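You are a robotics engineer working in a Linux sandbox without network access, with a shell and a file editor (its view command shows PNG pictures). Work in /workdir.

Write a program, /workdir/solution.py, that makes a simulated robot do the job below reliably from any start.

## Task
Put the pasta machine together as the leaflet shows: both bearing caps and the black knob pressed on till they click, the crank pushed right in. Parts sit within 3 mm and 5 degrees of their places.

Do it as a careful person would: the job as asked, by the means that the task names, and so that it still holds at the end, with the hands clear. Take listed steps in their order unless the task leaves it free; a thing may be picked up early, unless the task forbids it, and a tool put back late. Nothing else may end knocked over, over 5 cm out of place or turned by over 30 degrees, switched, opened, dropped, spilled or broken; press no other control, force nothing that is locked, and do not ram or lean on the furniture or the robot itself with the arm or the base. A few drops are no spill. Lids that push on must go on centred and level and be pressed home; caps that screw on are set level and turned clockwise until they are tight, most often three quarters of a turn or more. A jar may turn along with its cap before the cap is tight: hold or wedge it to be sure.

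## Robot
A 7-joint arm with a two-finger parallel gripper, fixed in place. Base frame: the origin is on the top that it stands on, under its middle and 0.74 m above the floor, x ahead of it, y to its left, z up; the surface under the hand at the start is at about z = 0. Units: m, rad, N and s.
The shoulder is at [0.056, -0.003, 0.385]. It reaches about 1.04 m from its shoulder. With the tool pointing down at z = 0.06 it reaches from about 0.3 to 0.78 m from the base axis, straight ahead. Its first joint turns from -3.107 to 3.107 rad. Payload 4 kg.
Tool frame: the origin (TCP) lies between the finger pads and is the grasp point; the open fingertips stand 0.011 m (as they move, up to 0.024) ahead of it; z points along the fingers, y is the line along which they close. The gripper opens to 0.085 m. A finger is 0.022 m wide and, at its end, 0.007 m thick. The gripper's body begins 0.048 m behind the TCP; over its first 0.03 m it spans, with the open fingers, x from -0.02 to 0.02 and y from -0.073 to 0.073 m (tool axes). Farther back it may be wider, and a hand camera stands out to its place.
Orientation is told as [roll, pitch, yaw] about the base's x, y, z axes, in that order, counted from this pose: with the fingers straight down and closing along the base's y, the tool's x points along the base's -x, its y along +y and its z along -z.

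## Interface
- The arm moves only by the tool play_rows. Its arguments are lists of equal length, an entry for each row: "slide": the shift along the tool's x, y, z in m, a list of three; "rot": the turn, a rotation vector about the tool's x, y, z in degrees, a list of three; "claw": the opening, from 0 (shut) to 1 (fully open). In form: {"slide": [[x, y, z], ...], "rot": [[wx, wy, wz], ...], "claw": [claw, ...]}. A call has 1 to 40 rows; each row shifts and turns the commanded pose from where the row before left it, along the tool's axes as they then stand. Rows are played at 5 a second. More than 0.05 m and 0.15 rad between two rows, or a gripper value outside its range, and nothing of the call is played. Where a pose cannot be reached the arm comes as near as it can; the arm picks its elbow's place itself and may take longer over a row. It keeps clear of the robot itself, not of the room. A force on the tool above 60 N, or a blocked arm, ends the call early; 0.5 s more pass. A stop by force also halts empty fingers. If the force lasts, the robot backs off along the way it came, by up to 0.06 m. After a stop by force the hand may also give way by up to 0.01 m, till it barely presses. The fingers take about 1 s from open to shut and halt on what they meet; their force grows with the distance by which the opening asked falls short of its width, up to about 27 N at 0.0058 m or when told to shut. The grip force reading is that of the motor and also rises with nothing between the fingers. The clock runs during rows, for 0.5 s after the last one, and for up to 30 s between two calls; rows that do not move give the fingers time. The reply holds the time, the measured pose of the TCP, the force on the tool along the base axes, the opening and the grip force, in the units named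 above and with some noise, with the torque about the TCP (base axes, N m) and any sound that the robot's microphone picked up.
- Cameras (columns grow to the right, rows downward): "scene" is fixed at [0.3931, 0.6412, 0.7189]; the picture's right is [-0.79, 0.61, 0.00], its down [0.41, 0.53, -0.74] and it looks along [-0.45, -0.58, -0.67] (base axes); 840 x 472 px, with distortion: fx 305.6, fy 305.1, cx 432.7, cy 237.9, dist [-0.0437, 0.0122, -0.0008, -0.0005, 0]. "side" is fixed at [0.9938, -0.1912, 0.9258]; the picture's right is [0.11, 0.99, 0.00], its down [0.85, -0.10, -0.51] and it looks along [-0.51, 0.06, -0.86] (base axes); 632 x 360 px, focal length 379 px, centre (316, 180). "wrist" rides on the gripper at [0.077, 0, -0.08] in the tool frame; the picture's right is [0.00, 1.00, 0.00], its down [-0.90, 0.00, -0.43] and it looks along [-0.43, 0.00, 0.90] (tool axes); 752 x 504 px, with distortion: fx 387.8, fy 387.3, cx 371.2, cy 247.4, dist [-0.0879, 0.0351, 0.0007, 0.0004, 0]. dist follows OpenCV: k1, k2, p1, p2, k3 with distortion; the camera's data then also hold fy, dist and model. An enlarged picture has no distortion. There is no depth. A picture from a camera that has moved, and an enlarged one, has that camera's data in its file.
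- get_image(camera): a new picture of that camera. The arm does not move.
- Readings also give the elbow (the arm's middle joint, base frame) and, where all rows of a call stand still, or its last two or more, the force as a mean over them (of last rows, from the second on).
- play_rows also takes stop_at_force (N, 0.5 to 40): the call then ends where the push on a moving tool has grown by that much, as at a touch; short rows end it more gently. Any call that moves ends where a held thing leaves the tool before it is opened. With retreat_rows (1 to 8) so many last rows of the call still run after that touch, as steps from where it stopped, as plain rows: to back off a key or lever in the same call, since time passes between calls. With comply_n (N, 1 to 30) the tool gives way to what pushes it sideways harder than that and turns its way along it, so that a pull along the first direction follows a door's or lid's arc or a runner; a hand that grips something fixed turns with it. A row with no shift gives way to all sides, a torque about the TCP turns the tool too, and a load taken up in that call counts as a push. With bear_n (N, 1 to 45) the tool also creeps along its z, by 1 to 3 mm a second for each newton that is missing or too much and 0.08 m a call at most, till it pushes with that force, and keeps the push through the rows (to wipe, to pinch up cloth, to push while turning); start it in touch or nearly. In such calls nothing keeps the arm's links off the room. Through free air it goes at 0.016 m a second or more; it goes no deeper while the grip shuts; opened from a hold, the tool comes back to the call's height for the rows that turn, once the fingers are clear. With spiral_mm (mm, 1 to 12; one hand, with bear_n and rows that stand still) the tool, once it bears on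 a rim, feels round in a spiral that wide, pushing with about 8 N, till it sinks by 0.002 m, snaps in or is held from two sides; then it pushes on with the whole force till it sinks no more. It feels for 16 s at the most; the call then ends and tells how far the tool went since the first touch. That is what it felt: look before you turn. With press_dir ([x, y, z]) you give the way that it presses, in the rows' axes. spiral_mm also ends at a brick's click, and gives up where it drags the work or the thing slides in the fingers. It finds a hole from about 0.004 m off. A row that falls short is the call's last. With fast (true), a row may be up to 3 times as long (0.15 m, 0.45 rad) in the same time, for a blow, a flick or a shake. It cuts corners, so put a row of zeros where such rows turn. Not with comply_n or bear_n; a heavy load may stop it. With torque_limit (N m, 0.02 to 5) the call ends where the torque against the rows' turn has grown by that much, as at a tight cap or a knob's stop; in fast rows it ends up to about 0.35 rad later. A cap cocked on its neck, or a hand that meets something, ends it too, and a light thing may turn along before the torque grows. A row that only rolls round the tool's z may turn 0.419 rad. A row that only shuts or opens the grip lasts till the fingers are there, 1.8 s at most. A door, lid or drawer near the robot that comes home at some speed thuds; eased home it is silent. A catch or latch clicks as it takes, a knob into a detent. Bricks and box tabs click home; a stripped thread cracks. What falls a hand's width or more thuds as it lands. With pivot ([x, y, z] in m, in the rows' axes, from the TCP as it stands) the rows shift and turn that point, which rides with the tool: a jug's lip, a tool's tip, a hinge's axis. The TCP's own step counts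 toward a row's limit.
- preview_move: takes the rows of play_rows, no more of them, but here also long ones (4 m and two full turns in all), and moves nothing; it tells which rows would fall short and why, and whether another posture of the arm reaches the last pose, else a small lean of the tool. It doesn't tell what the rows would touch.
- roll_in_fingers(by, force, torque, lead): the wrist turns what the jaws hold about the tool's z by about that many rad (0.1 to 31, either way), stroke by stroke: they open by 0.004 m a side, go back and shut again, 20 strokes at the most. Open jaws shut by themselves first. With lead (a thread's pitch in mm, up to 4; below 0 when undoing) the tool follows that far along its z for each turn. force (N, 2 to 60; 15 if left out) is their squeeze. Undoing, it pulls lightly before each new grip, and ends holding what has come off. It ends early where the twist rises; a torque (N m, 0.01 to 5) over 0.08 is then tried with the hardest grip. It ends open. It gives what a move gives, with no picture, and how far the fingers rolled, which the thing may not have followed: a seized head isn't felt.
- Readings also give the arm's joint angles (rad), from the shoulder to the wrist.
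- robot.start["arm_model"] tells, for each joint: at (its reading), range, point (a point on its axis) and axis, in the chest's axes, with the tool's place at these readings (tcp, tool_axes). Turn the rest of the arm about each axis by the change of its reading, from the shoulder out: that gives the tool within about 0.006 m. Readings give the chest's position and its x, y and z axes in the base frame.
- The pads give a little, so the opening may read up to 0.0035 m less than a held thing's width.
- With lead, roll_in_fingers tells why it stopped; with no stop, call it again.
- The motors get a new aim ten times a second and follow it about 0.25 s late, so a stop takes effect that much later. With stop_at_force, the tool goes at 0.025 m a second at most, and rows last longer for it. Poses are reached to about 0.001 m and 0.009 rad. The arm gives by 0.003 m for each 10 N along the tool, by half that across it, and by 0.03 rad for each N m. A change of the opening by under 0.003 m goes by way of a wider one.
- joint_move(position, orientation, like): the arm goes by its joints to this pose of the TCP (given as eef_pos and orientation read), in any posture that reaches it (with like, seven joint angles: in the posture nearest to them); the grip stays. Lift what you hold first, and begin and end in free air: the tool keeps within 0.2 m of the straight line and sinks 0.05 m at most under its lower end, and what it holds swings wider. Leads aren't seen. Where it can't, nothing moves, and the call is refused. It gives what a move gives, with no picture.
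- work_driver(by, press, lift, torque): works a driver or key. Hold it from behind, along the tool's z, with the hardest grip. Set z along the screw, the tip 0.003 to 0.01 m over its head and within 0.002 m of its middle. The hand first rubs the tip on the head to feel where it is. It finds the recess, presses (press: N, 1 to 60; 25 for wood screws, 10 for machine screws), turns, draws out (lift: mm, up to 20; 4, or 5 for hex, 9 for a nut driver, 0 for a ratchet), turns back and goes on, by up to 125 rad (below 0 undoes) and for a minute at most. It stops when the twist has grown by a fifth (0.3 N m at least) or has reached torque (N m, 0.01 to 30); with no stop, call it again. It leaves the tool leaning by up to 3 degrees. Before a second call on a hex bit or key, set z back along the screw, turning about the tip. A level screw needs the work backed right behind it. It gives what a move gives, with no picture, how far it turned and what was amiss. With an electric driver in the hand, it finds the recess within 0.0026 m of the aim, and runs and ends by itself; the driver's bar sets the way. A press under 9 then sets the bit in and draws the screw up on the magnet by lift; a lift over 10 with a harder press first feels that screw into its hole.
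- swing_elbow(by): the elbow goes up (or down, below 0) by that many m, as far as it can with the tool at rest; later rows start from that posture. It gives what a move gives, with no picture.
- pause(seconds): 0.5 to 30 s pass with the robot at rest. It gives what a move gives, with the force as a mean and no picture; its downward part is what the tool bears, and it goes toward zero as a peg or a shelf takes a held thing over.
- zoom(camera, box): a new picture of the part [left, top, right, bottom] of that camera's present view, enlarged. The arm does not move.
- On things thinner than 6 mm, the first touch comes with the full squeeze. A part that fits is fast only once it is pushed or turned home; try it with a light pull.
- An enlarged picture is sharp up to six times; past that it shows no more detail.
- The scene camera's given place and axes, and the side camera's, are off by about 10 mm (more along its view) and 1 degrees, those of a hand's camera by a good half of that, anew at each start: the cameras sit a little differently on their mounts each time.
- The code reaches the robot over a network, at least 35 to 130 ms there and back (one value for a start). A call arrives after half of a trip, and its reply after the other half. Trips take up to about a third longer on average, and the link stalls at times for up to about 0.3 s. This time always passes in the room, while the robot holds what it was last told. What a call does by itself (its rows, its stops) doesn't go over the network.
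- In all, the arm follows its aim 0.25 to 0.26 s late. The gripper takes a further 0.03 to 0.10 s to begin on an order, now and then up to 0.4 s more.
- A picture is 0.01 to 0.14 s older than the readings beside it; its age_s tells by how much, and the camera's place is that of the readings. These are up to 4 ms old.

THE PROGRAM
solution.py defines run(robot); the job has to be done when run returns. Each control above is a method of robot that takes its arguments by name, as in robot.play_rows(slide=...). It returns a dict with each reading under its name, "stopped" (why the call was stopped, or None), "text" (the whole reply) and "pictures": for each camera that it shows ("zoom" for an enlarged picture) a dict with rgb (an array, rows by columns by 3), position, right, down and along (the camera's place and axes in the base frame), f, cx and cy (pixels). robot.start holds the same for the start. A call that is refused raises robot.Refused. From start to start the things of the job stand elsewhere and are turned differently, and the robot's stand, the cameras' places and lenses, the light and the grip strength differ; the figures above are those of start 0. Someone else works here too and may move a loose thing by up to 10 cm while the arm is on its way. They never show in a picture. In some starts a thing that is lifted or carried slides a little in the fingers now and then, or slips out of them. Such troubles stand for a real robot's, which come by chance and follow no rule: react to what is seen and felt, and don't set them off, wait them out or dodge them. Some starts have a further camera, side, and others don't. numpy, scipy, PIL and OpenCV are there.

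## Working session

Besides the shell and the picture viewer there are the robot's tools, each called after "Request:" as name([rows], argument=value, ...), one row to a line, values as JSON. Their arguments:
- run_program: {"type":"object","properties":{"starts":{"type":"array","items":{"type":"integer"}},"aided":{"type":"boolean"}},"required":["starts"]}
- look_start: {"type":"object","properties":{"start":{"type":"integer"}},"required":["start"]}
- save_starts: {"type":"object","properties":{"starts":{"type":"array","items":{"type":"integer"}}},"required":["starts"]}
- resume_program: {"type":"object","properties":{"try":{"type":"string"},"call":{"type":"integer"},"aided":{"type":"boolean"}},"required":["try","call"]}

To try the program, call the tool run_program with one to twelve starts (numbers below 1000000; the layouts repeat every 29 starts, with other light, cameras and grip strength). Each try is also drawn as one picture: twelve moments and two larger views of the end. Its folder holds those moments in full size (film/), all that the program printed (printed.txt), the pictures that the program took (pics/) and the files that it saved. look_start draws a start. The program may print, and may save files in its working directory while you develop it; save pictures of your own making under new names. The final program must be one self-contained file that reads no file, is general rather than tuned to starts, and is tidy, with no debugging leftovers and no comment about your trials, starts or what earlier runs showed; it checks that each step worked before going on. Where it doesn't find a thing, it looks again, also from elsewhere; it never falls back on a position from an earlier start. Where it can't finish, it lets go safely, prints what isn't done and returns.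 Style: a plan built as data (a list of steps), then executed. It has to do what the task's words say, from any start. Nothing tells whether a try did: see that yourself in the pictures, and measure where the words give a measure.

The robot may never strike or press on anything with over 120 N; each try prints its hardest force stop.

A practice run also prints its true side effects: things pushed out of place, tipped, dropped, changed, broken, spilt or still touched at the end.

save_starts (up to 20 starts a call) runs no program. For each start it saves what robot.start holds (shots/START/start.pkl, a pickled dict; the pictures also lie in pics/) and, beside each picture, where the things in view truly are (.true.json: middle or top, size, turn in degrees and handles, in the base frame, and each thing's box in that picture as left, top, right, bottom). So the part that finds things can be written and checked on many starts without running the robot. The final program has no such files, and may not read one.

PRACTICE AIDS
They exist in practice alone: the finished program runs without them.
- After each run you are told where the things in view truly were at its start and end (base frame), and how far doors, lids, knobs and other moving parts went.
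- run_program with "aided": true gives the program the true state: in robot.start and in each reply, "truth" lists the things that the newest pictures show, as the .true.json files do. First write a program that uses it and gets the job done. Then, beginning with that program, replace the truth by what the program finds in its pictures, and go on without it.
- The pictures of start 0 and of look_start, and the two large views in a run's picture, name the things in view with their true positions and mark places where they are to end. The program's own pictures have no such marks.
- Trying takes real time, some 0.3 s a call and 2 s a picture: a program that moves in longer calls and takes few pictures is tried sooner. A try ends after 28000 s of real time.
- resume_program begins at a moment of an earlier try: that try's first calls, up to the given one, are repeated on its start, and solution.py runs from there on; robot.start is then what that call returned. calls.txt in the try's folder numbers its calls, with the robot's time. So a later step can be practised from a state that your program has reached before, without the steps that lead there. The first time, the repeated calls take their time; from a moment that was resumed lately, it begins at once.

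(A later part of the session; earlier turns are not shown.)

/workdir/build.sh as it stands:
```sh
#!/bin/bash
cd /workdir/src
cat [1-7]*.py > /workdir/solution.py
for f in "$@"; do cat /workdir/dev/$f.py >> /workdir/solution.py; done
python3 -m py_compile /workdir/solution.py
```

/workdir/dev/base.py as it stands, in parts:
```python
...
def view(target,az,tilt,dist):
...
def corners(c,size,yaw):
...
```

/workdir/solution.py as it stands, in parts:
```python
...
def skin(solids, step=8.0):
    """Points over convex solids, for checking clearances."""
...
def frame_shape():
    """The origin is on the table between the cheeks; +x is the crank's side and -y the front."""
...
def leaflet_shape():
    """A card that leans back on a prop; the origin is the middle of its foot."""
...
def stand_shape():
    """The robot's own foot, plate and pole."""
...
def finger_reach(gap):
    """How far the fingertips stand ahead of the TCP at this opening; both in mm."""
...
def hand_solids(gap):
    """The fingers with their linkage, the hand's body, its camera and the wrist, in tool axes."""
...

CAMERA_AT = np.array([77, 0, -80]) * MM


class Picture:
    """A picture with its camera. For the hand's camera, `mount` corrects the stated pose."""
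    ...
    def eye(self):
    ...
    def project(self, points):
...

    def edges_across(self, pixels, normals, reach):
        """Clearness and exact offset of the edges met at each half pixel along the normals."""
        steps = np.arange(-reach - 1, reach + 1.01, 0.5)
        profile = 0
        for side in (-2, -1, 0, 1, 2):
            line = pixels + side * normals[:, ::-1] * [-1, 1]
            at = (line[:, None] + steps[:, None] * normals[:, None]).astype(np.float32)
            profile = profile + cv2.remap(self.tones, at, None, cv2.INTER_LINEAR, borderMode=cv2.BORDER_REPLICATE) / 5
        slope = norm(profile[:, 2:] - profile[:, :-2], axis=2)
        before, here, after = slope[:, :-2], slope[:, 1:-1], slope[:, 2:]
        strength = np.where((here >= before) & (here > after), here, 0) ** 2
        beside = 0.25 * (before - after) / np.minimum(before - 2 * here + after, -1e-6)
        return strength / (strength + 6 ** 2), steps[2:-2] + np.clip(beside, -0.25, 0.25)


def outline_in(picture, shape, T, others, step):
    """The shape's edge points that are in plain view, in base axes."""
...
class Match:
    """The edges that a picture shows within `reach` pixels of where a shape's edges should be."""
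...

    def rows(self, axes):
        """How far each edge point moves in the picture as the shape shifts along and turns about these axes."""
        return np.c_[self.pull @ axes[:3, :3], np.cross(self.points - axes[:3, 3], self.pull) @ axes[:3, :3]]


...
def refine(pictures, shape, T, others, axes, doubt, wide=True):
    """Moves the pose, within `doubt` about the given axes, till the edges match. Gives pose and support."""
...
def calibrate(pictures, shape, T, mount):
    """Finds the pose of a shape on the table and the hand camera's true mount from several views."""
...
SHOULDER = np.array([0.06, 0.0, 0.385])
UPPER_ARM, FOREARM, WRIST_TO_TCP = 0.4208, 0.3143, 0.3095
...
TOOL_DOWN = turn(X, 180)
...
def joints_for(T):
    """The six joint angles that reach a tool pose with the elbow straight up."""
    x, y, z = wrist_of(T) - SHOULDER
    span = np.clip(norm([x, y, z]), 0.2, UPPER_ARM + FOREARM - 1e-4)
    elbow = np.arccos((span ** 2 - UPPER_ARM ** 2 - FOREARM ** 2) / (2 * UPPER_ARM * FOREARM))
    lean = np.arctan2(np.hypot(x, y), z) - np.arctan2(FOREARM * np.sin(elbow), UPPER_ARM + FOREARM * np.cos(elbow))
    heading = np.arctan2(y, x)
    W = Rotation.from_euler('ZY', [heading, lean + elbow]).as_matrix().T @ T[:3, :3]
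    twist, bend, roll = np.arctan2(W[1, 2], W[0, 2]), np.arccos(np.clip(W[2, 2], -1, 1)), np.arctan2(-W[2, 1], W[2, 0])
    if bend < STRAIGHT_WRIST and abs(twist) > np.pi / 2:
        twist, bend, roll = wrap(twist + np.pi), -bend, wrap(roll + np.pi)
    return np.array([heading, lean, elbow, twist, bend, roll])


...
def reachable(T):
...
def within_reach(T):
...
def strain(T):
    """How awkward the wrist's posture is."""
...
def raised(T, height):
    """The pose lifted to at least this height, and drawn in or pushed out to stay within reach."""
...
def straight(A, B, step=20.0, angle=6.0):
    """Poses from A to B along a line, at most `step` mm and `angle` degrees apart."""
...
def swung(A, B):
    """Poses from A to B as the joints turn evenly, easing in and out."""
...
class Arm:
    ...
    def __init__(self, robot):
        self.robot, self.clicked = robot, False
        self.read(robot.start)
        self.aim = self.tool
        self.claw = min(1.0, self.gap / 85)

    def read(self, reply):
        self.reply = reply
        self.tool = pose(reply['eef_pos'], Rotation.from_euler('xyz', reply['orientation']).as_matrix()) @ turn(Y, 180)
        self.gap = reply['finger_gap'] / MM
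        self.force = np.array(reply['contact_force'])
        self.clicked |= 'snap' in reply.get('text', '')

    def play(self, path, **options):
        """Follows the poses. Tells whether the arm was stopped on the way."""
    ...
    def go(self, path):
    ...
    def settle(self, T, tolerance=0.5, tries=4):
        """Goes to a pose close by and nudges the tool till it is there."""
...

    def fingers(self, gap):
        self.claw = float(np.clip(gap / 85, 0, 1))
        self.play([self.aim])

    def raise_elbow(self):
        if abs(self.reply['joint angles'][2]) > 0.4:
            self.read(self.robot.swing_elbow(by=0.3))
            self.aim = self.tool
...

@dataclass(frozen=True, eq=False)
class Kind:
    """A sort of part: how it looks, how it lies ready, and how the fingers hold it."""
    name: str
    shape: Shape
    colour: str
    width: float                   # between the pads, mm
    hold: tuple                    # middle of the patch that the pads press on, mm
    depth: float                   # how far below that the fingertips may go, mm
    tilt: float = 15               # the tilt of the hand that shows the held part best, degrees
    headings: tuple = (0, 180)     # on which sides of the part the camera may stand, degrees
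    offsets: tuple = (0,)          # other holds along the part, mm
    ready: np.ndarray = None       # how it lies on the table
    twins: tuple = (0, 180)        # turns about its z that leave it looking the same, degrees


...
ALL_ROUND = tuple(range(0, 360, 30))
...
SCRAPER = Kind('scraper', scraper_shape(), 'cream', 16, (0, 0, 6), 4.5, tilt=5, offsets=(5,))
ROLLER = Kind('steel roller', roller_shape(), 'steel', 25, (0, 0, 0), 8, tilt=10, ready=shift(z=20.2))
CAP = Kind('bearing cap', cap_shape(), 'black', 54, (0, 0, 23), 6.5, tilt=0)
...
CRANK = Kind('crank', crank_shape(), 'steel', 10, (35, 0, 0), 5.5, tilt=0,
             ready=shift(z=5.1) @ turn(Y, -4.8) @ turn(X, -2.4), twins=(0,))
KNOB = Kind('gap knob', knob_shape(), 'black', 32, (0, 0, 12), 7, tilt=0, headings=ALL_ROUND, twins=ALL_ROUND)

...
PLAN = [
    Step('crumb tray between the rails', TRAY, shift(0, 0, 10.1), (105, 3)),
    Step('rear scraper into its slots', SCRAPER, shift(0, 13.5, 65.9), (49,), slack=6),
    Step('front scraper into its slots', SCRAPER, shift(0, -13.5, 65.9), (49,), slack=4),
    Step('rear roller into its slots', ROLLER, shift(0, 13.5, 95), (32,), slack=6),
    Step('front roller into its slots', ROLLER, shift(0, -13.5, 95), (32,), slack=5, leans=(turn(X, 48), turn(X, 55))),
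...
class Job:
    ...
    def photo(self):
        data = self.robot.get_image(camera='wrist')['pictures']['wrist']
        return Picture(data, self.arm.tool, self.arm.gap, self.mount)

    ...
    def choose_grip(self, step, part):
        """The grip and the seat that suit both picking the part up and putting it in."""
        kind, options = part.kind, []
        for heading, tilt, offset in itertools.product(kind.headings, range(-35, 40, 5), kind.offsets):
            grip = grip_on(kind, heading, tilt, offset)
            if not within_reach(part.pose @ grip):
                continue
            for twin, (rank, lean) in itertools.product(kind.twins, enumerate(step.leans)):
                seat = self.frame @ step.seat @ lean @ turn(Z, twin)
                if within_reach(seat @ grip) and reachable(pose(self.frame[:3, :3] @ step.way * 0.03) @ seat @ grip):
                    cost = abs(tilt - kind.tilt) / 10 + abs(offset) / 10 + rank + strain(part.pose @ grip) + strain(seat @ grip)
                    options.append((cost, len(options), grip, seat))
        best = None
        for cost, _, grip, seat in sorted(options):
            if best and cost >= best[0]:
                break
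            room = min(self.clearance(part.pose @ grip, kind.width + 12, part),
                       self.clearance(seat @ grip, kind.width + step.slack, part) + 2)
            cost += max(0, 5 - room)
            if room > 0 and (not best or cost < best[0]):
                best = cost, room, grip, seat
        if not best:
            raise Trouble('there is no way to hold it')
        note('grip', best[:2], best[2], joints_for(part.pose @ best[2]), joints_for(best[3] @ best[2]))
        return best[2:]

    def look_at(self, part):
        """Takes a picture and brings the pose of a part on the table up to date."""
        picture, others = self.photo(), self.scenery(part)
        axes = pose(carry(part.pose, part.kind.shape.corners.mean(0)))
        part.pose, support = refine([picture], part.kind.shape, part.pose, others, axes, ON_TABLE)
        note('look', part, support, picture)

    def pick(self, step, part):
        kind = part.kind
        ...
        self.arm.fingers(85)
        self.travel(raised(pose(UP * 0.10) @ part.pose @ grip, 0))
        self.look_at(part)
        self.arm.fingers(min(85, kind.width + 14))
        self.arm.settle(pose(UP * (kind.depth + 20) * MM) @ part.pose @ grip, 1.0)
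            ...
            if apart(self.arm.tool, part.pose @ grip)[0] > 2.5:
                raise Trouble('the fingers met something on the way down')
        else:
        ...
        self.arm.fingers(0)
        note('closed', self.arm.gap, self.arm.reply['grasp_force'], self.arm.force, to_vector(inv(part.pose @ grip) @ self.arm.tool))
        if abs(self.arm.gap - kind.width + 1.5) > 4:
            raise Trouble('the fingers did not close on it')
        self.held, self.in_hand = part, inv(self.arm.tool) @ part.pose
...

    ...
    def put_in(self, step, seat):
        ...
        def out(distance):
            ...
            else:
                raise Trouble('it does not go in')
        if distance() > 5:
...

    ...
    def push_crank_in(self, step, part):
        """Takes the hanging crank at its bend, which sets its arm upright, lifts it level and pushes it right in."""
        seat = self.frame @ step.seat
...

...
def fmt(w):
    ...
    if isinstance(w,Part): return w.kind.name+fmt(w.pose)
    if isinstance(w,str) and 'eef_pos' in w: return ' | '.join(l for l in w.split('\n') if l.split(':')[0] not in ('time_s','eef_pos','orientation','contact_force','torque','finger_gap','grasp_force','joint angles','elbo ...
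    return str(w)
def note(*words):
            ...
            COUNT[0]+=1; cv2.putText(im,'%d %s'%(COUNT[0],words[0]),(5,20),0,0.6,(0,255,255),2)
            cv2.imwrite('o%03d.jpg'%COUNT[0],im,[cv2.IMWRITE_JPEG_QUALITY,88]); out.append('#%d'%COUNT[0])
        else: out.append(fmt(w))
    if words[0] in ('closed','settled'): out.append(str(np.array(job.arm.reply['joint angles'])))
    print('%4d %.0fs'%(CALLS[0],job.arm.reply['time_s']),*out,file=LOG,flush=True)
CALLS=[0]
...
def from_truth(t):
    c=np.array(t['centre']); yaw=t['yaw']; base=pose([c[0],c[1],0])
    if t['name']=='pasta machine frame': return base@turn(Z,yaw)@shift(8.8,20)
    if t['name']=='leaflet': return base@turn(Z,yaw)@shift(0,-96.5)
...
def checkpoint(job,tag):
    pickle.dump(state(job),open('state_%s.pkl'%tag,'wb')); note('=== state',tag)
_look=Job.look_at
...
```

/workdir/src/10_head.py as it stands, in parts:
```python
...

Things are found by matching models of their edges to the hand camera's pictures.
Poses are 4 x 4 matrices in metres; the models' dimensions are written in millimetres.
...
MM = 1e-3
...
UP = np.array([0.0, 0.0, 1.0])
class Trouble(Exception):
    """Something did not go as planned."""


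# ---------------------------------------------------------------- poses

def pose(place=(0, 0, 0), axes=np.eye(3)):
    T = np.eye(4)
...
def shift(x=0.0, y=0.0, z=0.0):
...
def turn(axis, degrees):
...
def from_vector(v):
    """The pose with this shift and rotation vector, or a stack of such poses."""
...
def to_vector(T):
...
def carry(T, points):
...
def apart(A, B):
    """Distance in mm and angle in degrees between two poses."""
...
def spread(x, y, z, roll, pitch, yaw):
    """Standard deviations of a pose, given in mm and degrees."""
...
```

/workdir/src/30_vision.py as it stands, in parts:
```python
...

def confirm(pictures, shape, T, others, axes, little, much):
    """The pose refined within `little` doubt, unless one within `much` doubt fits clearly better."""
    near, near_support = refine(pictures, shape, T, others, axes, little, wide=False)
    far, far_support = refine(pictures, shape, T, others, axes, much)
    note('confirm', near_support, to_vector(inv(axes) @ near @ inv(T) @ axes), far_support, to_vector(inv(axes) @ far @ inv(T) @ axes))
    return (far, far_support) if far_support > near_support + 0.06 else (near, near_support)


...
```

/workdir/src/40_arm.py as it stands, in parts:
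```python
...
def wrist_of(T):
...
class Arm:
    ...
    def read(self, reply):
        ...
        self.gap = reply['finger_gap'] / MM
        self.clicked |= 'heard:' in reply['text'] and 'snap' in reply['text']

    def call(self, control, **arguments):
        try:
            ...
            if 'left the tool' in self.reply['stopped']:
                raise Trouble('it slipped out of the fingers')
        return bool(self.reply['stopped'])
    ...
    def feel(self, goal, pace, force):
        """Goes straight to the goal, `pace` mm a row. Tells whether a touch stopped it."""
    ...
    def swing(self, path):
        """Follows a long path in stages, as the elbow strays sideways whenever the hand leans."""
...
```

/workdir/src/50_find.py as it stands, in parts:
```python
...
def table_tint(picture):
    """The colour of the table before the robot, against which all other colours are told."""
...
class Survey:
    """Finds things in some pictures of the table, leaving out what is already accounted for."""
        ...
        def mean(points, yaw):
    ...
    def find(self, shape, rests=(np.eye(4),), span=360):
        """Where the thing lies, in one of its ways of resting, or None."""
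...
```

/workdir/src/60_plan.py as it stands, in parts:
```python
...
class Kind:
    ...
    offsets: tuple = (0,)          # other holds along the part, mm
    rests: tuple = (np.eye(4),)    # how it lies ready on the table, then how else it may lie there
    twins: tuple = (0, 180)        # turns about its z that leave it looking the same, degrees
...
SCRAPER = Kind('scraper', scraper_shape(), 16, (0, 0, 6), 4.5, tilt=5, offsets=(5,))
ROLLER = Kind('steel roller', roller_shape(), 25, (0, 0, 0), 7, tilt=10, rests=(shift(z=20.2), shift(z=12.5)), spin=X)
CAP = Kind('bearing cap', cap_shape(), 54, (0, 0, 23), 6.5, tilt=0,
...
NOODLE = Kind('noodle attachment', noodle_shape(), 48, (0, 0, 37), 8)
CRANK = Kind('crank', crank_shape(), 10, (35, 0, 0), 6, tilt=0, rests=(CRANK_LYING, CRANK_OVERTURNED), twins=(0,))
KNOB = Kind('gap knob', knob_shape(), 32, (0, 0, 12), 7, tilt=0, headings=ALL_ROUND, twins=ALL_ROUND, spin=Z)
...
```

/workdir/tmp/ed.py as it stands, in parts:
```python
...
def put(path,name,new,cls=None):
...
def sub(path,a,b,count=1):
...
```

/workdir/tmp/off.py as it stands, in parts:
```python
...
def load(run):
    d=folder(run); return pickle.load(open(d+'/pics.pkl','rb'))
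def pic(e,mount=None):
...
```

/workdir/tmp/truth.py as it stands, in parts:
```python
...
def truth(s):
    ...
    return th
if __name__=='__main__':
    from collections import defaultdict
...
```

```bash
cd /workdir && cp src/70_job.py tmp/old_job.py && cat > src/65_hand.py <<'E'


# ---------------------------------------------------------------- moving among the things

FRAME, LEAFLET, STAND = frame_shape(), leaflet_shape(), stand_shape()
ROOM_BEHIND = 0.27
HEIGHTS = (0.0, 0.09, 0.12, 0.15, 0.18, 0.21, 0.24, 0.28, 0.33, 0.40)
SIDESTEPS = [np.eye(4)] + [turn(Z, way) @ shift(x=far) @ turn(Z, -way)
                           for far in (10, 20, 35, 50, 70) for way in range(0, 360, 45)]


@dataclass(eq=False)
class Part:
    kind: Kind
    pose: np.ndarray


class Bench:
    """What is known to be where: the frame, the leaflet, the loose parts, and the steps whose parts are fitted."""

    def __init__(self):
        self.frame = self.leaflet = None
        self.loose, self.fitted = [], []

    def things(self, *without):
        placed = [(FRAME, FRAME, self.frame), (LEAFLET, LEAFLET, self.leaflet), (STAND, STAND, np.eye(4))]
        placed += [(part, part.kind.shape, part.pose) for part in self.loose]
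        placed += [(step, step.kind.shape, self.frame @ step.seat) for step in self.fitted]
        return [(shape, T) for thing, shape, T in placed if T is not None and thing not in without]

    def clearance(self, points, *without):
        """How far the points stay from the table, the wall behind it and the things on it, in mm up to 30."""
        lowest = points[:, Z].min()
        least = min(lowest + 5 * MM * (lowest > 0), 30 * MM)
        if self.frame is not None:
            least = min(least, ROOM_BEHIND - ((points - SHOULDER) @ self.frame[:3, Y]).max())
        for shape, T in self.things(*without):
            margin = 8 * MM if shape is LEAFLET else 0
            least = shape.distance(carry(inv(T), points), least + margin) - margin
        return least / MM

    def hand_room(self, tool, gap, *without):
        return self.clearance(carry(tool, hand_skin(round(gap))), *without)


@functools.cache
def hand_skin(gap):
    return skin(hand_solids(gap))


def view_of(target, heading, tilt, distance):
    """The tool pose whose camera looks at the target, standing on its `heading` side."""
    return (pose(target) @ turn(Z, heading) @ TOOL_DOWN @ turn(Y, tilt - CAMERA_TILT) @ shift(z=-distance)
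            @ turn(Y, CAMERA_TILT) @ pose(-CAMERA_AT))


def bearing(direction):
    return np.degrees(np.arctan2(direction[Y], direction[X]))


class Hand(Arm):
    """The arm with its camera and the part that it holds, keeping clear of what is on the bench."""

    def __init__(self, robot, bench):
        super().__init__(robot)
        self.bench, self.mount = bench, np.eye(4)
        self.held = self.in_hand = None

    def photo(self):
        reply = self.robot.get_image(camera='wrist')
        self.listen(reply)
        return Picture(reply['pictures']['wrist'], self.tool, self.gap, self.mount)

    def room(self, tool):
        room = self.bench.hand_room(tool, self.gap)
        if self.held:
            room = min(room, self.bench.clearance(carry(tool @ self.in_hand, self.held.kind.shape.skin)))
        return room

    def keeps(self, room, path):
        return all(self.room(T) >= room for T in path)

    def way_out(self, start):
        """The nearest pose beside this one from which the hand can rise, and the room that it has on the way."""
        here = self.room(start)
        for room in (8, min(here, 8) - 2, min(here, 8) - 4):
            for aside in SIDESTEPS:
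                beside = aside @ start
                rise = straight(beside, raised(beside, 0.28), 10)
                if (reachable(beside) and self.keeps(room, rise)
                        and self.keeps(min(room, here - 1), straight(start, beside, 5))):
                    return beside, room
        raise Trouble('the hand is hemmed in')

    def travel(self, goal):
        """Goes up, across and down to the goal, as low as is safely clear of everything."""
        if self.room(goal) < 1:
            raise Trouble('there is no room for the hand')
        (leave, leaving), (arrive, arriving) = self.way_out(self.aim), self.way_out(goal)
        for height in HEIGHTS:
            a, b = raised(leave, height), raised(arrive, height)
            up, across, down = straight(leave, a), swung(a, b), straight(b, arrive)
            low = min(T[Z, 3] for T in across) < 0.06 and apart(a, b)[0] > 30
            if not low and self.keeps(15, [a, *across]) and self.keeps(leaving, up[:-1]) and self.keeps(arriving, down[:-1]):
                note('travel', height, len(across), (leave - self.aim)[:3, 3] / MM, leaving, (arrive - goal)[:3, 3] / MM, arriving)
                self.swing(straight(self.aim, leave, 8) + up + across + down + straight(arrive, goal, 8))
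                return
        raise Trouble('there is no clear way')

    def shift_by(self, offset, pace=8):
        self.go(straight(self.aim, pose(offset * MM) @ self.aim, pace))

    def look_from(self, views):
        """A picture from the first of these tool poses that the open hand can take."""
        for T in views:
            if reachable(T) and self.bench.hand_room(T, 85) > 15:
                self.travel(T)
                self.fingers(85)
                return self.photo()
        raise Trouble('there is no place to look from')

    def look_at_held(self):
        """Takes a picture and brings the pose of the part in the fingers up to date."""
        picture, kind, before = self.photo(), self.held.kind, self.tool @ self.in_hand
        axes = pose(carry(before, np.array(kind.hold) * MM), self.tool[:3, :3])
        found, support = confirm([picture], kind.shape, before, self.bench.things(), axes, HELD_STILL, IN_HAND)
        note('held', Part(kind, found), picture, support, to_vector(inv(axes) @ found @ inv(before) @ axes), self.gap, self.reply['contact_force'])
        if support < 0.3:
            raise Trouble('it is not seen in the fingers')
        self.in_hand = inv(self.tool) @ found
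        return picture

    def let_go(self, slack):
        """Opens the fingers a little and draws them off."""
        self.fingers(self.held.kind.width + slack)
        note('open', self.gap, self.reply['contact_force'], self.reply['text'])
        self.held = None
        self.shift_by(-20 * self.aim[:3, Z], 7)
E
cat > src/70_job.py <<'E'


# ---------------------------------------------------------------- taking stock

# Each view is a target in the frame's axes, a heading away from the robot, a tilt and a distance.
OVERVIEWS = [((-200, 0, 0), 0, 25, 560), ((180, 0, 0), 0, 10, 560)]
FAR_VIEWS = [((0, -15, 60), 35, 15, 420), ((0, -15, 60), -20, 0, 290), ((0, -15, 60), -75, 10, 330)]
NEAR_VIEWS = [((0, -40, 50), -70, -20, 170), ((-90, 0, 100), -120, 0, 150), ((90, -10, 100), -120, 0, 150),
              ((90, -10, 100), 70, 10, 140), ((-90, 0, 100), 70, 10, 140), ((0, -40, 50), 120, -20, 180)]
SEARCH_VIEWS = [((x, y, 0), 0, 20, 380) for x, y in ((250, 90), (220, -130), (0, -140), (-250, -120), (-250, 90), (0, 120))]


class Stocktaker:
    """Looks over the table and tells the bench what is where."""

    def __init__(self, hand):
        self.hand, self.bench = hand, hand.bench
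        self.tint, self.measured = None, False

    def views(self, views):
        """Pictures from these views, or from poses like them; views that cannot be had are left out."""
        pictures = []
        for target, heading, tilt, distance in views:
            target = carry(self.bench.frame, np.array(target) * MM)
            poses = [view_of(target, bearing(target - SHOULDER) + heading, tilt + lean, distance + more)
                     for lean in (0, -15, 15, -25) for more in (0, 25, 50, 100, -50)]
            if any(reachable(T) and self.bench.hand_room(T, 85) > 15 for T in poses):
                pictures.append(self.hand.look_from(poses))
        return pictures

    def find_frame(self):
        """Makes sure from high above that the frame is where it was, or else finds it."""
        bench, pictures = self.bench, []
        for heading in (0, -25, 25):
            target = carry(pose(SHOULDER * [1, 1, 0]) @ turn(Z, heading), np.array([0.38, 0, 0]))
            pictures.append(self.hand.look_from([view_of(target, heading, 25, 680)]))
            if self.tint is None:
                self.tint = table_tint(pictures[0])
            if self.measured:
                found, support = refine(pictures, FRAME, bench.frame, bench.things(FRAME), bench.frame, ON_TABLE)
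                note('frame check', support, apart(found, bench.frame))
                if support > 0.5 and apart(found, bench.frame)[0] < 4:
                    return pictures
            found = Survey(pictures, self.tint, [(STAND, np.eye(4))]).find(FRAME)
            if found is not None:
                bench.frame, self.measured = found, False
                return pictures
        raise Trouble('the frame was not found')

    def measure_frame(self, pictures, earlier=()):
        """Sets the frame's pose and the camera's mount from these pictures, and corrects earlier ones by it."""
        bench, hand = self.bench, self.hand
        frame, mount, support = calibrate(pictures, FRAME, bench.frame, bench.things(FRAME), hand.mount)
        note('frame', len(pictures), frame, to_vector(mount), support)
        if support < 0.45:
            raise Trouble('the views of the frame do not agree')
        bench.frame, hand.mount = frame, mount
        for picture in earlier:
            picture.pose = picture.stated @ mount

    def find_parts(self, pictures):
        """Tells whether all parts that are not fitted were found."""
        bench = self.bench
        survey = Survey(pictures, self.tint, bench.things(LEAFLET, *bench.loose))
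        leaflet = survey.find(LEAFLET)
        bench.leaflet = bench.leaflet if leaflet is None else leaflet
        wanted = [kind for kind in PLAINEST_FIRST for step in PLAN if step.kind is kind and step not in bench.fitted]
        found = [(kind, survey.find(kind.shape, kind.rests, 180 if 180 in kind.twins else 360)) for kind in wanted]
        bench.loose = [Part(kind, T) for kind, T in found if T is not None]
        note('stock', *bench.loose)
        return bench.leaflet is not None and len(bench.loose) == len(wanted)

    def take_stock(self):
        pictures, far = self.find_frame() + self.views(OVERVIEWS), []
        if not self.measured:
            far = self.views(FAR_VIEWS)
            self.measure_frame(far, pictures)
        if not self.find_parts(pictures + far):
            self.find_parts(pictures + far + self.views(SEARCH_VIEWS))
        if not self.measured:
            self.measure_frame(far + self.views(NEAR_VIEWS))
            self.measured = True


# ---------------------------------------------------------------- carrying out the plan

ATTEMPTS = 6
NUDGES = [(0, 0, 0), (0, 0, 0), (0, 0.8, 0), (0, -0.8, 0), (0.8, 0, 0.8), (-0.8, 0, -0.8)]


def grips_on(part):
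    """All the ways to hold a part as it lies: how poor each is, and the tool's pose in the part's axes."""
    kind = part.kind
    for side, tilt, offset in itertools.product(kind.sides, range(-60, 65, 5), kind.offsets):
        grip = shift(*kind.hold) @ side @ shift(x=offset) @ TOOL_DOWN @ turn(Y, tilt)
        slants = np.array([np.radians(tilt), np.arccos(np.clip(-(part.pose @ grip)[Z, Z], -1, 1))])
        if np.abs(slants).max() < 1.1:
            past = np.min((kind.depth - 11 * np.abs(np.sin(slants))) / np.cos(slants))
            grip = grip @ shift(z=past - finger_reach(kind.width))
            if within_reach(part.pose @ grip):
                yield abs(tilt - kind.tilt) / 10 + abs(offset) / 10 + strain(part.pose @ grip), grip


class Job:
    def __init__(self, robot):
        self.bench = Bench()
        self.hand = Hand(robot, self.bench)
        self.stocktaker = Stocktaker(self.hand)

    # -------- picking up and setting down

    def seats(self, step):
        """The poses in which the step's part may be let go, in the frame's axes, each with its rank."""
        return [(rank, step.seat @ lean @ turn(Z, twin)) for rank, lean in enumerate(step.leans) for twin in step.kind.twins]

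    def choose_grip(self, part, goals, way, slack):
        """The grip that suits both taking the part and putting it at one of the goals; and that goal, or None."""
        bench, width = self.bench, part.kind.width
        back = pose(bench.frame[:3, :3] @ way * 30 * MM)
        options = [(cost + rank + strain(bench.frame @ goal @ grip), grip, goal)
                   for cost, grip in grips_on(part) for rank, goal in goals
                   if within_reach(bench.frame @ goal @ grip) and reachable(back @ bench.frame @ goal @ grip)]
        least, best = np.inf, None
        for cost, grip, goal in sorted(options, key=lambda option: option[0]):
            if cost < least:
                room = min(bench.hand_room(part.pose @ grip, width + 12, part),
                           bench.hand_room(bench.frame @ goal @ grip, width + slack, part) + 3)
                if room > 0 and cost + max(0, 6 - room) < least:
                    least, best = cost + max(0, 6 - room), (grip, goal)
        note('grip', least, best and best[0], best and joints_for(part.pose @ best[0]), best and joints_for(bench.frame @ best[1] @ best[0]))
        return best

    def look_at(self, part):
        """Takes a picture and brings the pose of a loose part up to date."""
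        picture, shape, others = self.hand.photo(), part.kind.shape, self.bench.things(part)
        middle = pose(carry(part.pose, shape.corners.mean(0)))
        found = refine([picture], shape, part.pose, others, middle, ON_TABLE)[0]
        backing = Match(picture, shape, found, others, 4).backing(found)
        note('look', Part(part.kind, found), picture, backing, to_vector(inv(middle) @ found @ inv(part.pose) @ middle))
        if backing < 0.42 or norm(carry(found, shape.corners.mean(0)) - middle[:3, 3]) > 8 * MM:
            raise Trouble('it is not where it was')
        part.pose = found

    def pick(self, part, grip, lift):
        hand, kind = self.hand, part.kind
        over = pose(UP * (kind.depth + 20) * MM)
        hand.fingers(min(85, kind.width + 14))
        hand.look_from(aside @ raised(pose(UP * 0.10) @ part.pose @ grip, 0) for aside in SIDESTEPS)
        self.look_at(part)
        hand.fingers(min(85, kind.width + 14))
        hand.travel(over @ part.pose @ grip)
        hand.settle(over @ part.pose @ grip, 1.0)
        self.look_at(part)
        if not hand.feel(part.pose @ grip, 4, 6):
            hand.settle(part.pose @ grip, 0.8, 2)
        elif apart(hand.tool, part.pose @ grip)[0] > 2.5:
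            raise Trouble('the fingers met something on the way down')
        hand.fingers(0)
        note('closed', hand.gap, hand.reply['grasp_force'], hand.reply['contact_force'], to_vector(inv(part.pose @ grip) @ hand.tool))
        if abs(hand.gap - kind.width + 1.5) > 4:
            hand.fingers(min(85, kind.width + 14))
            raise Trouble('the fingers did not close on it')
        self.bench.loose.remove(part)
        hand.held, hand.in_hand = part, inv(hand.tool) @ part.pose
        hand.shift_by(UP * lift, 6)
        hand.look_at_held()

    def set_down(self, place):
        hand, part = self.hand, self.hand.held
        hand.travel(pose(UP * 18 * MM) @ place @ inv(hand.in_hand))
        hand.look_at_held()
        hand.settle(pose(UP * 10 * MM) @ place @ inv(hand.in_hand), 1.0)
        hand.feel(pose(UP * -3 * MM) @ place @ inv(hand.in_hand), 1.5, 5)
        part.pose = place
        self.bench.loose.append(part)
        hand.let_go(12)

    def move_aside(self, step, part):
        """Stands a part that cannot be fitted from where it lies in a free place from which it can."""
        bench, kind = self.bench, part.kind
        spots = [shift(x, y) @ turn(Z, yaw) @ kind.rests[0]
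                 for x in range(-240, 250, 80) for y in range(-160, 170, 80) for yaw in range(0, 360, 45)]
        for spot in sorted(spots, key=lambda T: norm((bench.frame @ T - part.pose)[:3, 3])):
            points = carry(bench.frame @ spot, kind.shape.skin)
            if carry(spot, kind.shape.skin)[:, Y].min() > -0.2 and bench.clearance(points + UP * 0.02, part) > 20:
                choice = self.choose_grip(part, [(0, spot)], UP, 12)
                if choice and self.choose_grip(Part(kind, bench.frame @ spot), self.seats(step), step.way, step.slack):
                    self.pick(part, choice[0], 18)
                    return self.set_down(bench.frame @ spot)
        raise Trouble('there is no way to hold it')

    # -------- putting in

    def follow_frame(self, pictures, others):
        """Checks that the frame is still there, and follows it if it has been shifted a little."""
        bench = self.bench
        found, support = confirm(pictures, FRAME, bench.frame, others, bench.frame, STANDING_STILL, ON_TABLE)
        note('local', to_vector(inv(bench.frame) @ found), support)
        distance, angle = apart(found, bench.frame)
        if support < 0.5:
            self.stocktaker.measured = False
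            raise Trouble('the frame is not where it was')
        if distance > 1 or angle > 0.5:
            bench.frame = found

    def put_in(self, step, seat):
        """Brings the held part through the step's gates to its seat, by sight and by touch."""
        hand, bench = self.hand, self.bench

        def tool_for(distance, nudge=(0, 0, 0)):
            return bench.frame @ shift(*(np.multiply(step.way, distance) + nudge)) @ seat @ inv(hand.in_hand)

        def distance():
            return (inv(bench.frame) @ hand.tool @ hand.in_hand - seat)[:3, 3] @ step.way / MM

        def enters(gate, nudge):
            hand.feel(tool_for(gate + 4), 4, 7)
            hand.look_at_held()
            hand.settle(tool_for(gate + 2, nudge))
            before = hand.in_hand
            hand.feel(tool_for(gate - 4, nudge), 1.2, 7)
            hand.look_at_held()
            note('entered', gate, to_vector(inv(bench.frame @ seat) @ hand.tool @ hand.in_hand), hand.reply['text'])
            return apart(before, hand.in_hand)[1] < 1.5 and distance() < max(gate - 2.5, 2.5)

        hand.travel(tool_for(step.gates[0] + 14))
        picture = hand.look_at_held()
        self.follow_frame([picture], [*bench.things(FRAME), (step.kind.shape, hand.tool @ hand.in_hand)])
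        entered = all(any(enters(gate, nudge) for nudge in NUDGES) for gate in step.gates)
        if entered and distance() > 5:
            hand.feel(tool_for(3), 4, 7)
        if entered:
            hand.feel(tool_for(-2.5), 1, 7)
            hand.look_at_held()
            note('down', to_vector(inv(bench.frame @ seat) @ hand.tool @ hand.in_hand), hand.reply['text'])
        if not entered or distance() > 4 and not hand.clicked:
            hand.go(straight(hand.aim, tool_for(step.gates[0] + 14), 4))
            raise Trouble('it does not go in')
        bench.fitted.append(step)
        hand.let_go(step.slack)

    def fit(self, step, part):
        choice = self.choose_grip(part, self.seats(step), step.way, step.slack)
        if not choice:
            self.move_aside(step, part)
            choice = self.choose_grip(part, self.seats(step), step.way, step.slack)
        grip, seat = choice
        on_table = carry(part.pose, part.kind.shape.skin)[:, Z].min() < 9 * MM
        self.pick(part, grip, step.kind.lift if on_table else step.gates[0] + 14)
        self.hand.clicked = False
        self.put_in(step, seat)

    # -------- pushing home and checking

    def press(self, step, force):
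        """Presses on the middle of a fitted part with the fingertips."""
        hand, seat, (gap, height) = self.hand, self.bench.frame @ step.seat, step.press
        poses = [(abs(tilt) / 5, seat @ shift(z=height) @ side @ TOOL_DOWN @ turn(Y, tilt) @ shift(z=-finger_reach(gap)))
                 for side in step.kind.sides for tilt in range(-20, 25, 5)]
        poses = [(cost + strain(T) + apart(T, hand.aim)[1] / 60, T) for cost, T in poses
                 if within_reach(T) and self.bench.hand_room(T, gap, step) > 1]
        if not poses:
            raise Trouble('there is no room to press on it')
        top = min(poses, key=lambda option: option[0])[1]
        over = pose(UP * 12 * MM) @ top
        if apart(hand.aim, over)[0] > 25 or apart(hand.aim, over)[1] > 12:
            hand.travel(pose(UP * 25 * MM) @ top)
        hand.fingers(gap)
        hand.settle(over, 1, 1)
        hand.feel(pose(UP * -0.6 * force * MM) @ top, 1, force)
        note('press', to_vector(inv(top) @ hand.tool), hand.reply['contact_force'], hand.reply['text'])
        hand.go(straight(hand.aim, over, 8))

    def push_crank_in(self, step):
        """Takes the hanging crank at its bend, which sets its arm upright, lifts it level and pushes it right in."""
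        hand, bench = self.hand, self.bench
        part = self.inspect(step)
        seat = bench.frame @ step.seat
        hanging = part.pose @ turn(X, -np.degrees(to_vector(inv(seat) @ part.pose)[3]))
        grips = [shift(52, 18, 0) @ turn(X, -90) @ turn(Z, heading) @ turn(Y, tilt) @ shift(z=-finger_reach(10))
                 for heading in (0, 180) for tilt in (0, -10, 10, -20, 20)]
        grips = [T for T in grips if within_reach(hanging @ T) and bench.hand_room(seat @ T, 40, step) > 3]
        if not grips:
            raise Trouble('there is no room to push it')
        grip = min(grips, key=lambda T: strain(hanging @ T))
        hand.travel(pose(UP * 0.05) @ hanging @ grip)
        hand.fingers(40)
        hand.feel(hanging @ grip, 4, 6)
        hand.settle(hanging @ grip)
        hand.fingers(0)
        note('regrip', hand.gap, hand.reply['contact_force'], inv(bench.frame) @ hanging)
        if abs(hand.gap - CRANK.width) < 4:
            level = seat @ inv(hanging) @ hand.tool
            hand.settle(pose(seat[:3, X] * (inv(seat) @ hanging)[X, 3]) @ level, 0.5, 2)
            hand.feel(pose(seat[:3, X] * -6 * MM) @ level, 0.7, 8)
            note('pushed', to_vector(inv(seat) @ hand.tool @ inv(level) @ seat), hand.reply['contact_force'], hand.reply['text'])
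        hand.fingers(18)
        hand.shift_by(-20 * hand.aim[:3, Z], 7)

    def inspect(self, step):
        """The part at the step's place, as seen from above and from the front."""
        hand, bench, shape = self.hand, self.bench, step.kind.shape
        middle = carry(bench.frame @ step.seat, shape.corners.mean(0))
        pictures = []
        for headings, tilts in (((0, 180), (10, 0, 20)), ((-90, -65, -115), (-20, -10))):
            views = [(rank / 4, view_of(middle, bearing(bench.frame[:3, X]) + heading, tilt, distance))
                     for rank, (distance, tilt) in enumerate(itertools.product((180, 220, 260), tilts)) for heading in headings]
            views.sort(key=lambda view: view[0] + np.abs(joints_for(view[1]) - joints_for(hand.aim)).max() / 4)
            pictures.append(hand.look_from(T for _, T in views))
        self.follow_frame(pictures, bench.things(FRAME))
        seat = bench.frame @ step.seat
        found, support = confirm(pictures, shape, seat, bench.things(step), seat, SITTING, ASKEW)
        note('seated', Part(step.kind, found), *pictures, support, to_vector(inv(seat) @ found))
        if support < 0.55:
            if step in bench.fitted and not hand.clicked:
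                bench.fitted.remove(step)
            raise Trouble('it is not to be seen at its place')
        return Part(step.kind, found)

    def sits(self, step):
        offset = to_vector(inv(self.inspect(step).pose) @ self.bench.frame @ step.seat)
        if step.kind.spin is not None:
            offset[3 + step.kind.spin] = 0
        return norm(offset[:3]) < 2.5 * MM and np.degrees(norm(offset[3:])) < 4.2

    def drive_home(self, step):
        if step.kind is CRANK:
            self.push_crank_in(step)
        for _ in range(2):
            if step.clicks and not self.hand.clicked:
                self.press(step, 40)
        if step.clicks and not self.hand.clicked:
            raise Trouble('no click was heard')
        if self.sits(step):
            return
        if step.press:
            self.press(step, 8)
            if self.sits(step):
                return
        if step.kind is not CRANK and not self.hand.clicked:
            self.bench.fitted.remove(step)
        raise Trouble('it does not sit in its place')

    # -------- the steps

    def free_hand(self):
        """Puts back whatever the hand holds and rises clear of the table."""
        hand = self.hand
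        if hand.held:
            self.set_down(hand.held.pose)
        hand.go(straight(hand.aim, hand.way_out(hand.aim)[0], 8))
        hand.swing(straight(hand.aim, raised(hand.aim, 0.42)))

    def do(self, step):
        bench = self.bench
        if step not in bench.fitted:
            parts = [part for part in bench.loose if part.kind is step.kind]
            if len(parts) < sum(other.kind is step.kind and other not in bench.fitted for other in PLAN):
                with contextlib.suppress(Trouble):
                    parts = [self.inspect(step)]
                    bench.loose += parts
            if not parts:
                raise Trouble('it was not found')
            self.fit(step, min(parts, key=lambda part: norm(part.pose[:3, 3])))
        self.drive_home(step)

    def carry_out(self, step):
        """Tries the step, taking stock anew after any trouble. Gives the trouble that remained, if any."""
        trouble = None
        for _ in range(ATTEMPTS):
            try:
                if trouble or not self.stocktaker.measured:
                    self.free_hand()
                    self.stocktaker.take_stock()
                self.do(step)
                return None
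            except Trouble as error:
                note('TROUBLE', str(error), self.hand.reply['text'])
                trouble = error
                if isinstance(error, Slip):
                    self.hand.held = None
        return trouble


def run(robot):
    job = Job(robot)
    for index, step in enumerate(PLAN):
        note('STEP', step.title)
        trouble = job.carry_out(step)
        if trouble:
            print(f'Not done: {step.title} ({trouble}).')
            for later in PLAN[index + 1:]:
                print(f'Not done: {later.title}.')
            break
    else:
        print('The pasta machine is put together.')
    with contextlib.suppress(Trouble):
        job.free_hand()
E
cat > tmp/e.py <<'E'
from ed import *
sub('src/10_head.py','''    """Something did not go as planned."""
''','''    """Something did not go as planned."""


class Slip(Trouble):
    """A held part has left the fingers."""
''')
sub(V,"CAMERA_AT = np.array([77, 0, -80]) * MM\n",'''CAMERA_AT, CAMERA_TILT = np.array([77, 0, -80]) * MM, 25.4

# How far a pose may be off: in the axes of the table, of the hand, and of a part's seat.
STANDING_STILL, ON_TABLE = spread(1, 1, 0.05, 0.01, 0.01, 0.4), spread(6, 6, 0.2, 0.1, 0.1, 4)
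HELD_STILL, IN_HAND = spread(0.5, 0.5, 0.3, 0.4, 0.3, 0.4), spread(5, 0.7, 5, 1.5, 8, 1.5)
SITTING, ASKEW = spread(1, 1, 1, 1, 1, 1), spread(4, 4, 6, 4, 4, 4)
''')
sub(V,'''    def rows(self, axes):''','''    def backing(self, axes):
        """The support by the edges that fix a shift along x, or along y, whichever is less."""
        weights = self.worth[:, None] * (self.pull @ axes[:3, :2]) ** 2
        return (self.hit @ weights / weights.sum(0)).min()

    def rows(self, axes):''')
sub(V,"\n\n\n    def edges_across","\n\n    def edges_across")
sub(V,"\n\n\n\n\ndef confirm","\n\n\ndef confirm")
sub(A,"""        self.clicked |= 'heard:' in reply['text'] and 'snap' in reply['text']
""","""        self.listen(reply)

    def listen(self, reply):
        self.clicked |= any('heard' in line and 'snap' in line for line in reply['text'].splitlines())
""")
sub(A,"raise Trouble('it slipped out of the fingers')","raise Slip('it slipped out of the fingers')")
put(A,'fingers','''
    def fingers(self, gap):
        claw = float(np.clip(gap / 85, 0, 1))
        if claw != self.claw:
            self.claw = claw
            self.play([self.aim])
''','Arm')
sub(A,"        self.claw = min(1.0, self.gap / 85)","        self.claw = 1.0")
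sub(P,"    headings: tuple = (0, 180)     # on which sides of the part the camera may stand, degrees\n","    sides: tuple = EITHER_END      # the sides from which the hand may take it\n")
sub(P,"    rests: tuple =","    lift: float = 10               # how far it is lifted straight off the table, mm\n    rests: tuple =")
sub(P,"@dataclass(frozen=True, eq=False)\nclass Kind","EITHER_END = turn(Z, 0), turn(Z, 180)\n\n\n@dataclass(frozen=True, eq=False)\nclass Kind")
sub(P,"tilt=10, rests=(shift(z=20.2), shift(z=12.5)), spin=X)","tilt=10, lift=20,\n              rests=(shift(z=20.2), shift(z=12.5)), spin=X)")
sub(P,"tilt=0, rests=(CRANK_LYING, CRANK_OVERTURNED), twins=(0,))","tilt=0, sides=(*EITHER_END, turn(X, 180), turn(Y, 180)),\n             rests=(CRANK_LYING, CRANK_OVERTURNED), twins=(0,))")
sub(P,"headings=ALL_ROUND, twins","sides=tuple(turn(Z, yaw) for yaw in ALL_ROUND),\n            twins")
# the photo taken on arrival is the one that is looked at
sub(J,'''    def look_at(self, part):
        """Takes a picture and brings the pose of a loose part up to date."""
        picture, shape, others = self.hand.photo(), part.kind.shape, self.bench.things(part)''','''    def look_at(self, part, picture):
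        """Brings the pose of a loose part up to date."""
        shape, others = part.kind.shape, self.bench.things(part)''')
sub(J,'''        hand.fingers(min(85, kind.width + 14))
        hand.look_from(aside @ raised(pose(UP * 0.10) @ part.pose @ grip, 0) for aside in SIDESTEPS)
        self.look_at(part)
''','''        self.look_at(part, hand.look_from(aside @ raised(pose(UP * 0.10) @ part.pose @ grip, 0) for aside in SIDESTEPS))
''')
sub(J,"        self.look_at(part)\n","        self.look_at(part, hand.photo())\n")
E
cd tmp && python3 e.py && cd .. && cat > dev/dbg.py <<'E'


import pickle, os, time, traceback
np.set_printoptions(precision=2, suppress=True, linewidth=200)
LOG=open('log.txt','w'); COUNT=[0]; JOB=[None]; CALLS=[0]
def fmt(w):
    if isinstance(w,np.ndarray) and w.shape==(4,4): return '<%s %s>'%(w[:3,3]*1e3,Rotation.from_matrix(w[:3,:3]).as_euler('xyz',degrees=True))
    if isinstance(w,np.ndarray) and w.shape==(6,) and np.abs(w[:3]).max()<0.2: return '[%s %s]'%(w[:3]*1e3,np.degrees(w[3:]))
    if isinstance(w,(float,np.floating)): return '%.2f'%w
    if isinstance(w,tuple): return '('+' '.join(fmt(x) for x in w)+')'
    if isinstance(w,Part): return w.kind.name+fmt(w.pose)
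    if isinstance(w,str) and 'eef_pos' in w: return ' | '.join(l for l in w.split('\n') if l.split(':')[0] not in ('time_s','eef_pos','orientation','contact_force','torque','finger_gap','grasp_force','joint angles','elbow','chest position','chest axes','mean force') and not l.startswith('joints allow')).replace('the force on the tool changed by as much as was asked; the commanded pose now lies on the row\'s line, as far along as the tool got','TOUCH')[:400]
    return str(w)
def note(*words):
    job=JOB[0]; out=[]
    if words[0]=='STEP': checkpoint(job,[s.title for s in PLAN].index(words[1]))
    if words[0]=='TROUBLE': print('%d TROUBLE'%CALLS[0],STEPNAME[0],'-',words[1]); checkpoint(job,'c%d'%CALLS[0])
    if words[0]=='STEP': STEPNAME[0]=words[1][:14]
    for w in words:
        if isinstance(w,Picture):
            im=(255*(w.rgb[:,:,::-1]/255.)**0.7).astype(np.uint8).copy()
            im[w.free==0]//=2
            for p in words:
                if isinstance(p,Part):
                    with contextlib.suppress(Trouble):
                        pts,_,_=outline_in(w,p.kind.shape,p.pose,[(s,T) for s,T in job.bench.things() if s is not p.kind.shape],0.002)
                        for q in w.project(pts): cv2.circle(im,tuple((q*16).astype(int)),11,(0,255,0),-1,cv2.LINE_AA,4)
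            COUNT[0]+=1; cv2.putText(im,'%d %s'%(COUNT[0],words[0]),(5,20),0,0.6,(0,255,255),2)
            cv2.imwrite('o%03d.jpg'%COUNT[0],im,[cv2.IMWRITE_JPEG_QUALITY,88]); out.append('#%d'%COUNT[0])
        else: out.append(fmt(w))
    if words[0] in ('closed','down'): out.append(str(np.array(job.hand.reply['joint angles'])))
    print('%4d %.0fs'%(CALLS[0],job.hand.reply['time_s'] if job else 0),*out,file=LOG,flush=True)
STEPNAME=['']
class Spy:
    def __init__(s,robot): s.robot=robot; s.start=robot.start; s.Refused=robot.Refused; s.pics=[]
    def __getattr__(s,name):
        f=getattr(s.robot,name)
        def g(**k):
            r=f(**k); CALLS[0]+=1
            if r.get('stopped') and 'as was asked' not in r['stopped']: note('STOPPED',r['text'],np.array(r['eef_pos']),np.array(r['joint angles']))
            elif 'heard' in r['text']: note('HEARD',[l for l in r['text'].split('\n') if 'heard' in l])
            if name=='get_image' and JOB[0]:
                h=JOB[0].hand; d=dict(r['pictures'][k['camera']]); d['rgb']=cv2.imencode('.jpg',d['rgb'],[cv2.IMWRITE_JPEG_QUALITY,95])[1]
                s.pics.append(dict(call=CALLS[0],data=d,tool=h.tool,gap=h.gap,truth=r.get('truth'),mount=h.mount,state=state(JOB[0])))
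            return r
        return g
KINDS={k.name:k for k in PLAINEST_FIRST}
def from_truth(t):
    c=np.array(t['centre']); yaw=t['yaw']; base=pose([c[0],c[1],0])
    if t['name']=='pasta machine frame': return base@turn(Z,yaw)@shift(8.8,20)
    if t['name']=='leaflet': return base@turn(Z,yaw)@shift(0,-96.5)
    if t['name']=='crank': return base@turn(Z,yaw)@shift(-62.8,-36.4)@CRANK.rests[0]
    if t['name']=='steel roller': return base@turn(Z,yaw+90)@ROLLER.rests[0]
    return base@turn(Z,yaw)
def state(job):
    b,h,s=job.bench,job.hand,job.stocktaker
    return dict(mount=h.mount,frame=b.frame,leaflet=b.leaflet,loose=[(p.kind.name,p.pose) for p in b.loose],fitted=[PLAN.index(x) for x in b.fitted],aim=h.aim,claw=h.claw,held=h.held and (h.held.kind.name,h.held.pose),in_hand=h.in_hand,tint=s.tint,measured=s.measured,clicked=h.clicked)
def restore(job,d):
    b,h,s=job.bench,job.hand,job.stocktaker
    h.mount,b.frame,b.leaflet=d['mount'],d['frame'],d['leaflet']; b.loose=[Part(KINDS[n],T) for n,T in d['loose']]; b.fitted=[PLAN[i] for i in d['fitted']]
    h.aim,h.claw,h.in_hand,h.clicked=d['aim'],d['claw'],d['in_hand'],d['clicked']; h.held=d['held'] and Part(KINDS[d['held'][0]],d['held'][1]); s.tint,s.measured=d['tint'],d['measured']
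def checkpoint(job,tag):
    pickle.dump(state(job),open('state_%s.pkl'%tag,'wb'))
_init=Job.__init__
def _job_init(job,robot): _init(job,robot); JOB[0]=job
Job.__init__=_job_init
_run=run
def run(robot):
    spy=Spy(robot)
    try: _run(spy)
    except Exception: traceback.print_exc(); print(traceback.format_exc()[-600:],file=LOG,flush=True)
    finally: pickle.dump(spy.pics,open('pics.pkl','wb'))
E
./build.sh dbg && python3 -m pyflakes solution.py 2>/dev/null | head
```

```text
(no output)
```

```bash
cd /workdir && cat tmp/truth.py | head -30; cat > tmp/dry.py <<'E'
from off import *
import truth as TR, time
os.chdir('/workdir')
class Robot:
    class Refused(Exception): pass
    def __init__(s,start):
        s.start=start; s.T=pose(start['eef_pos'],Rotation.from_euler('xyz',start['orientation']).as_matrix())@turn(Y,180); s.width=0; s.t=0; s.gap=85; s.path=[]
    def reply(s):
        q=joints_for(s.T); el=carry(pose(SHOULDER)@turn(Z,np.degrees(q[0]))@turn(Y,np.degrees(q[1])),UP*UPPER_ARM)
        return {'eef_pos':s.T[:3,3],'orientation':Rotation.from_matrix((s.T@turn(Y,180))[:3,:3]).as_euler('xyz'),'finger_gap':s.gap*MM,'text':'','stopped':None,'elbow':el,'joint angles':q,'time_s':s.t,'contact_force':np.zeros(3),'grasp_force':0}
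    def play_rows(s,slide,rot,claw,**k):
        for a,b in zip(slide,rot):
            s.T=s.T@from_vector(np.r_[a,np.radians(b)]); s.t+=0.2; s.path.append(s.T)
            if not reachable(s.T): BAD.append((STEPNAME[0],CALLS[0],joints_for(s.T),norm(wrist_of(s.T)-SHOULDER)))
        s.gap=claw[-1]*85 or s.width; s.t+=0.5; CALLS[0]+=1
        return s.reply()
BAD=[]
Hand.photo=lambda h:None
Hand.look_at_held=lambda h:None
def _la(job,part,picture): job.hand.robot.width=part.kind.width
Job.look_at=_la
Job.follow_frame=lambda *a:None
confirm=lambda pictures,shape,T,*a:(T,1.0)
_press=Job.press
def press(job,step,force): _press(job,step,force); job.hand.clicked=True
Job.press=press
def find_frame(s):
    target=np.array([0.44,0,0]); s.hand.look_from([view_of(target,0,25,680)]); s.bench.frame=WORLD['frame']; return []
Stocktaker.find_frame=find_frame
Stocktaker.measure_frame=lambda s,pictures,*a:note('frame',len(pictures))
def find_parts(s,pictures):
    s.bench.leaflet=WORLD['leaflet']
    if not s.measured: s.bench.loose=WORLD['parts']
    return True
Stocktaker.find_parts=find_parts
checkpoint=lambda *a:None
def world(n):
    th=TR.truth(n); W=dict(frame=from_truth(dict(name='pasta machine frame',centre=[0.455,-0.1725],yaw=135)),parts=[])
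    W['leaflet']=None
    for t in th:
        if t['name']=='pasta machine frame': W['frame']=from_truth(t)
        elif t['name']=='leaflet': W['leaflet']=from_truth(t)
        elif t['name'] in KINDS: W['parts'].append(Part(KINDS[t['name']],from_truth(t)))
    if W['leaflet'] is None: W['leaflet']=W['frame']@shift(-200,190)
    return W
if __name__=='__main__':
  for n in map(int,sys.argv[1:]):
    WORLD=world(n); BAD.clear(); CALLS[0]=0; t0=time.time(); LOG=open('/workdir/tmp/dry%d.txt'%n,'w')
    r=Robot(pickle.load(open('shots/%d/start.pkl'%n,'rb'))); job=Job(r); ATTEMPTS=1
    for step in PLAN:
        note('STEP',step.title)
        if job.stocktaker.measured and not any(p.kind is step.kind for p in job.bench.loose): job.bench.fitted.append(step); print('  skip',step.title[:12]); continue
        if job.carry_out(step): 
            job.hand.held=None; job.hand.aim=r.T=raised(r.T,0.3)
    job.free_hand()
    print(n,'calls',CALLS[0],'sim %.0f'%r.t,'cpu %.0f'%(time.time()-t0),'bad',len(BAD),BAD[:1],flush=True)
E
cd tmp && python3 dry.py 0 6 2>&1 | tail -30
```

```text
import json, numpy as np, glob
def truth(s):
    th=[]
    for f in glob.glob(f'/workdir/shots/{s}/pics/*.true.json'):
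        for t in json.load(open(f))['things']:
            if not any(t['name']==u['name'] and t.get('centre')==u.get('centre') for u in th): th.append(t)
    return th
if __name__=='__main__':
    from collections import defaultdict
    R=defaultdict(list)
    for s in range(29):
        th=truth(s)
        fr=[t for t in th if t['name']=='pasta machine frame'][0]
        a=np.radians(fr['yaw']); c,sn=np.cos(a),np.sin(a)
        M=np.array([[c,sn],[-sn,c]])
        print(s,fr['centre'],fr['yaw'],fr['size'],'robot in frame',(M@(np.array([0.06,0])-fr['centre'][:2])).round(3), len(th))
        for t in th:
            if 'centre' not in t: print(t); continue
            p=M@(np.array(t['centre'][:2])-fr['centre'][:2])
            R[t['name']].append([*p,t['centre'][2],(t['yaw']-fr['yaw']+180)%360-180,t['tilt'],np.hypot(t['centre'][0]-0.06,t['centre'][1]),*t['size']])
    np.set_printoptions(precision=3,suppress=True,linewidth=200)
    for k,v in R.items():
        v=np.array(v); print(k,len(v)); print('  min',v.min(0)); print('  max',v.max(0)); print('  yaws',np.sort(v[:,3]).astype(int))
Traceback (most recent call last):
  File "/workdir/tmp/dry.py", line 53, in <module>
    if job.carry_out(step):
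       ~~~~~~~~~~~~~^^^^^^
  File "<string>", line 1346, in carry_out
  File "<string>", line 1336, in do
  File "<string>", line 1305, in drive_home
  File "<string>", line 1292, in sits
  File "<string>", line 1283, in inspect
  File "<string>", line 447, in confirm
  File "<string>", line 437, in refine
  File "<string>", line 392, in __init__
AttributeError: 'NoneType' object has no attribute 'focal'
```

```bash
cd /workdir/tmp && sed -i '1s/.*/exec(open("\/workdir\/tmp\/off.py").read())/' dry.py && python3 dry.py 0 6 2>&1 | tail -30
```

```text
0 calls 295 sim 580 cpu 17 bad 10 [('lid onto the h', 195, array([ 0.08,  0.75,  2.37,  0.6 ,  0.1 , -3.02]), np.float64(0.29343109055888483))]
6 calls 291 sim 552 cpu 16 bad 2 [('knob on till i', 290, array([ 0.5 ,  0.87,  0.6 , -0.22,  1.95, -0.69]), np.float64(0.7034709085225164))]
```

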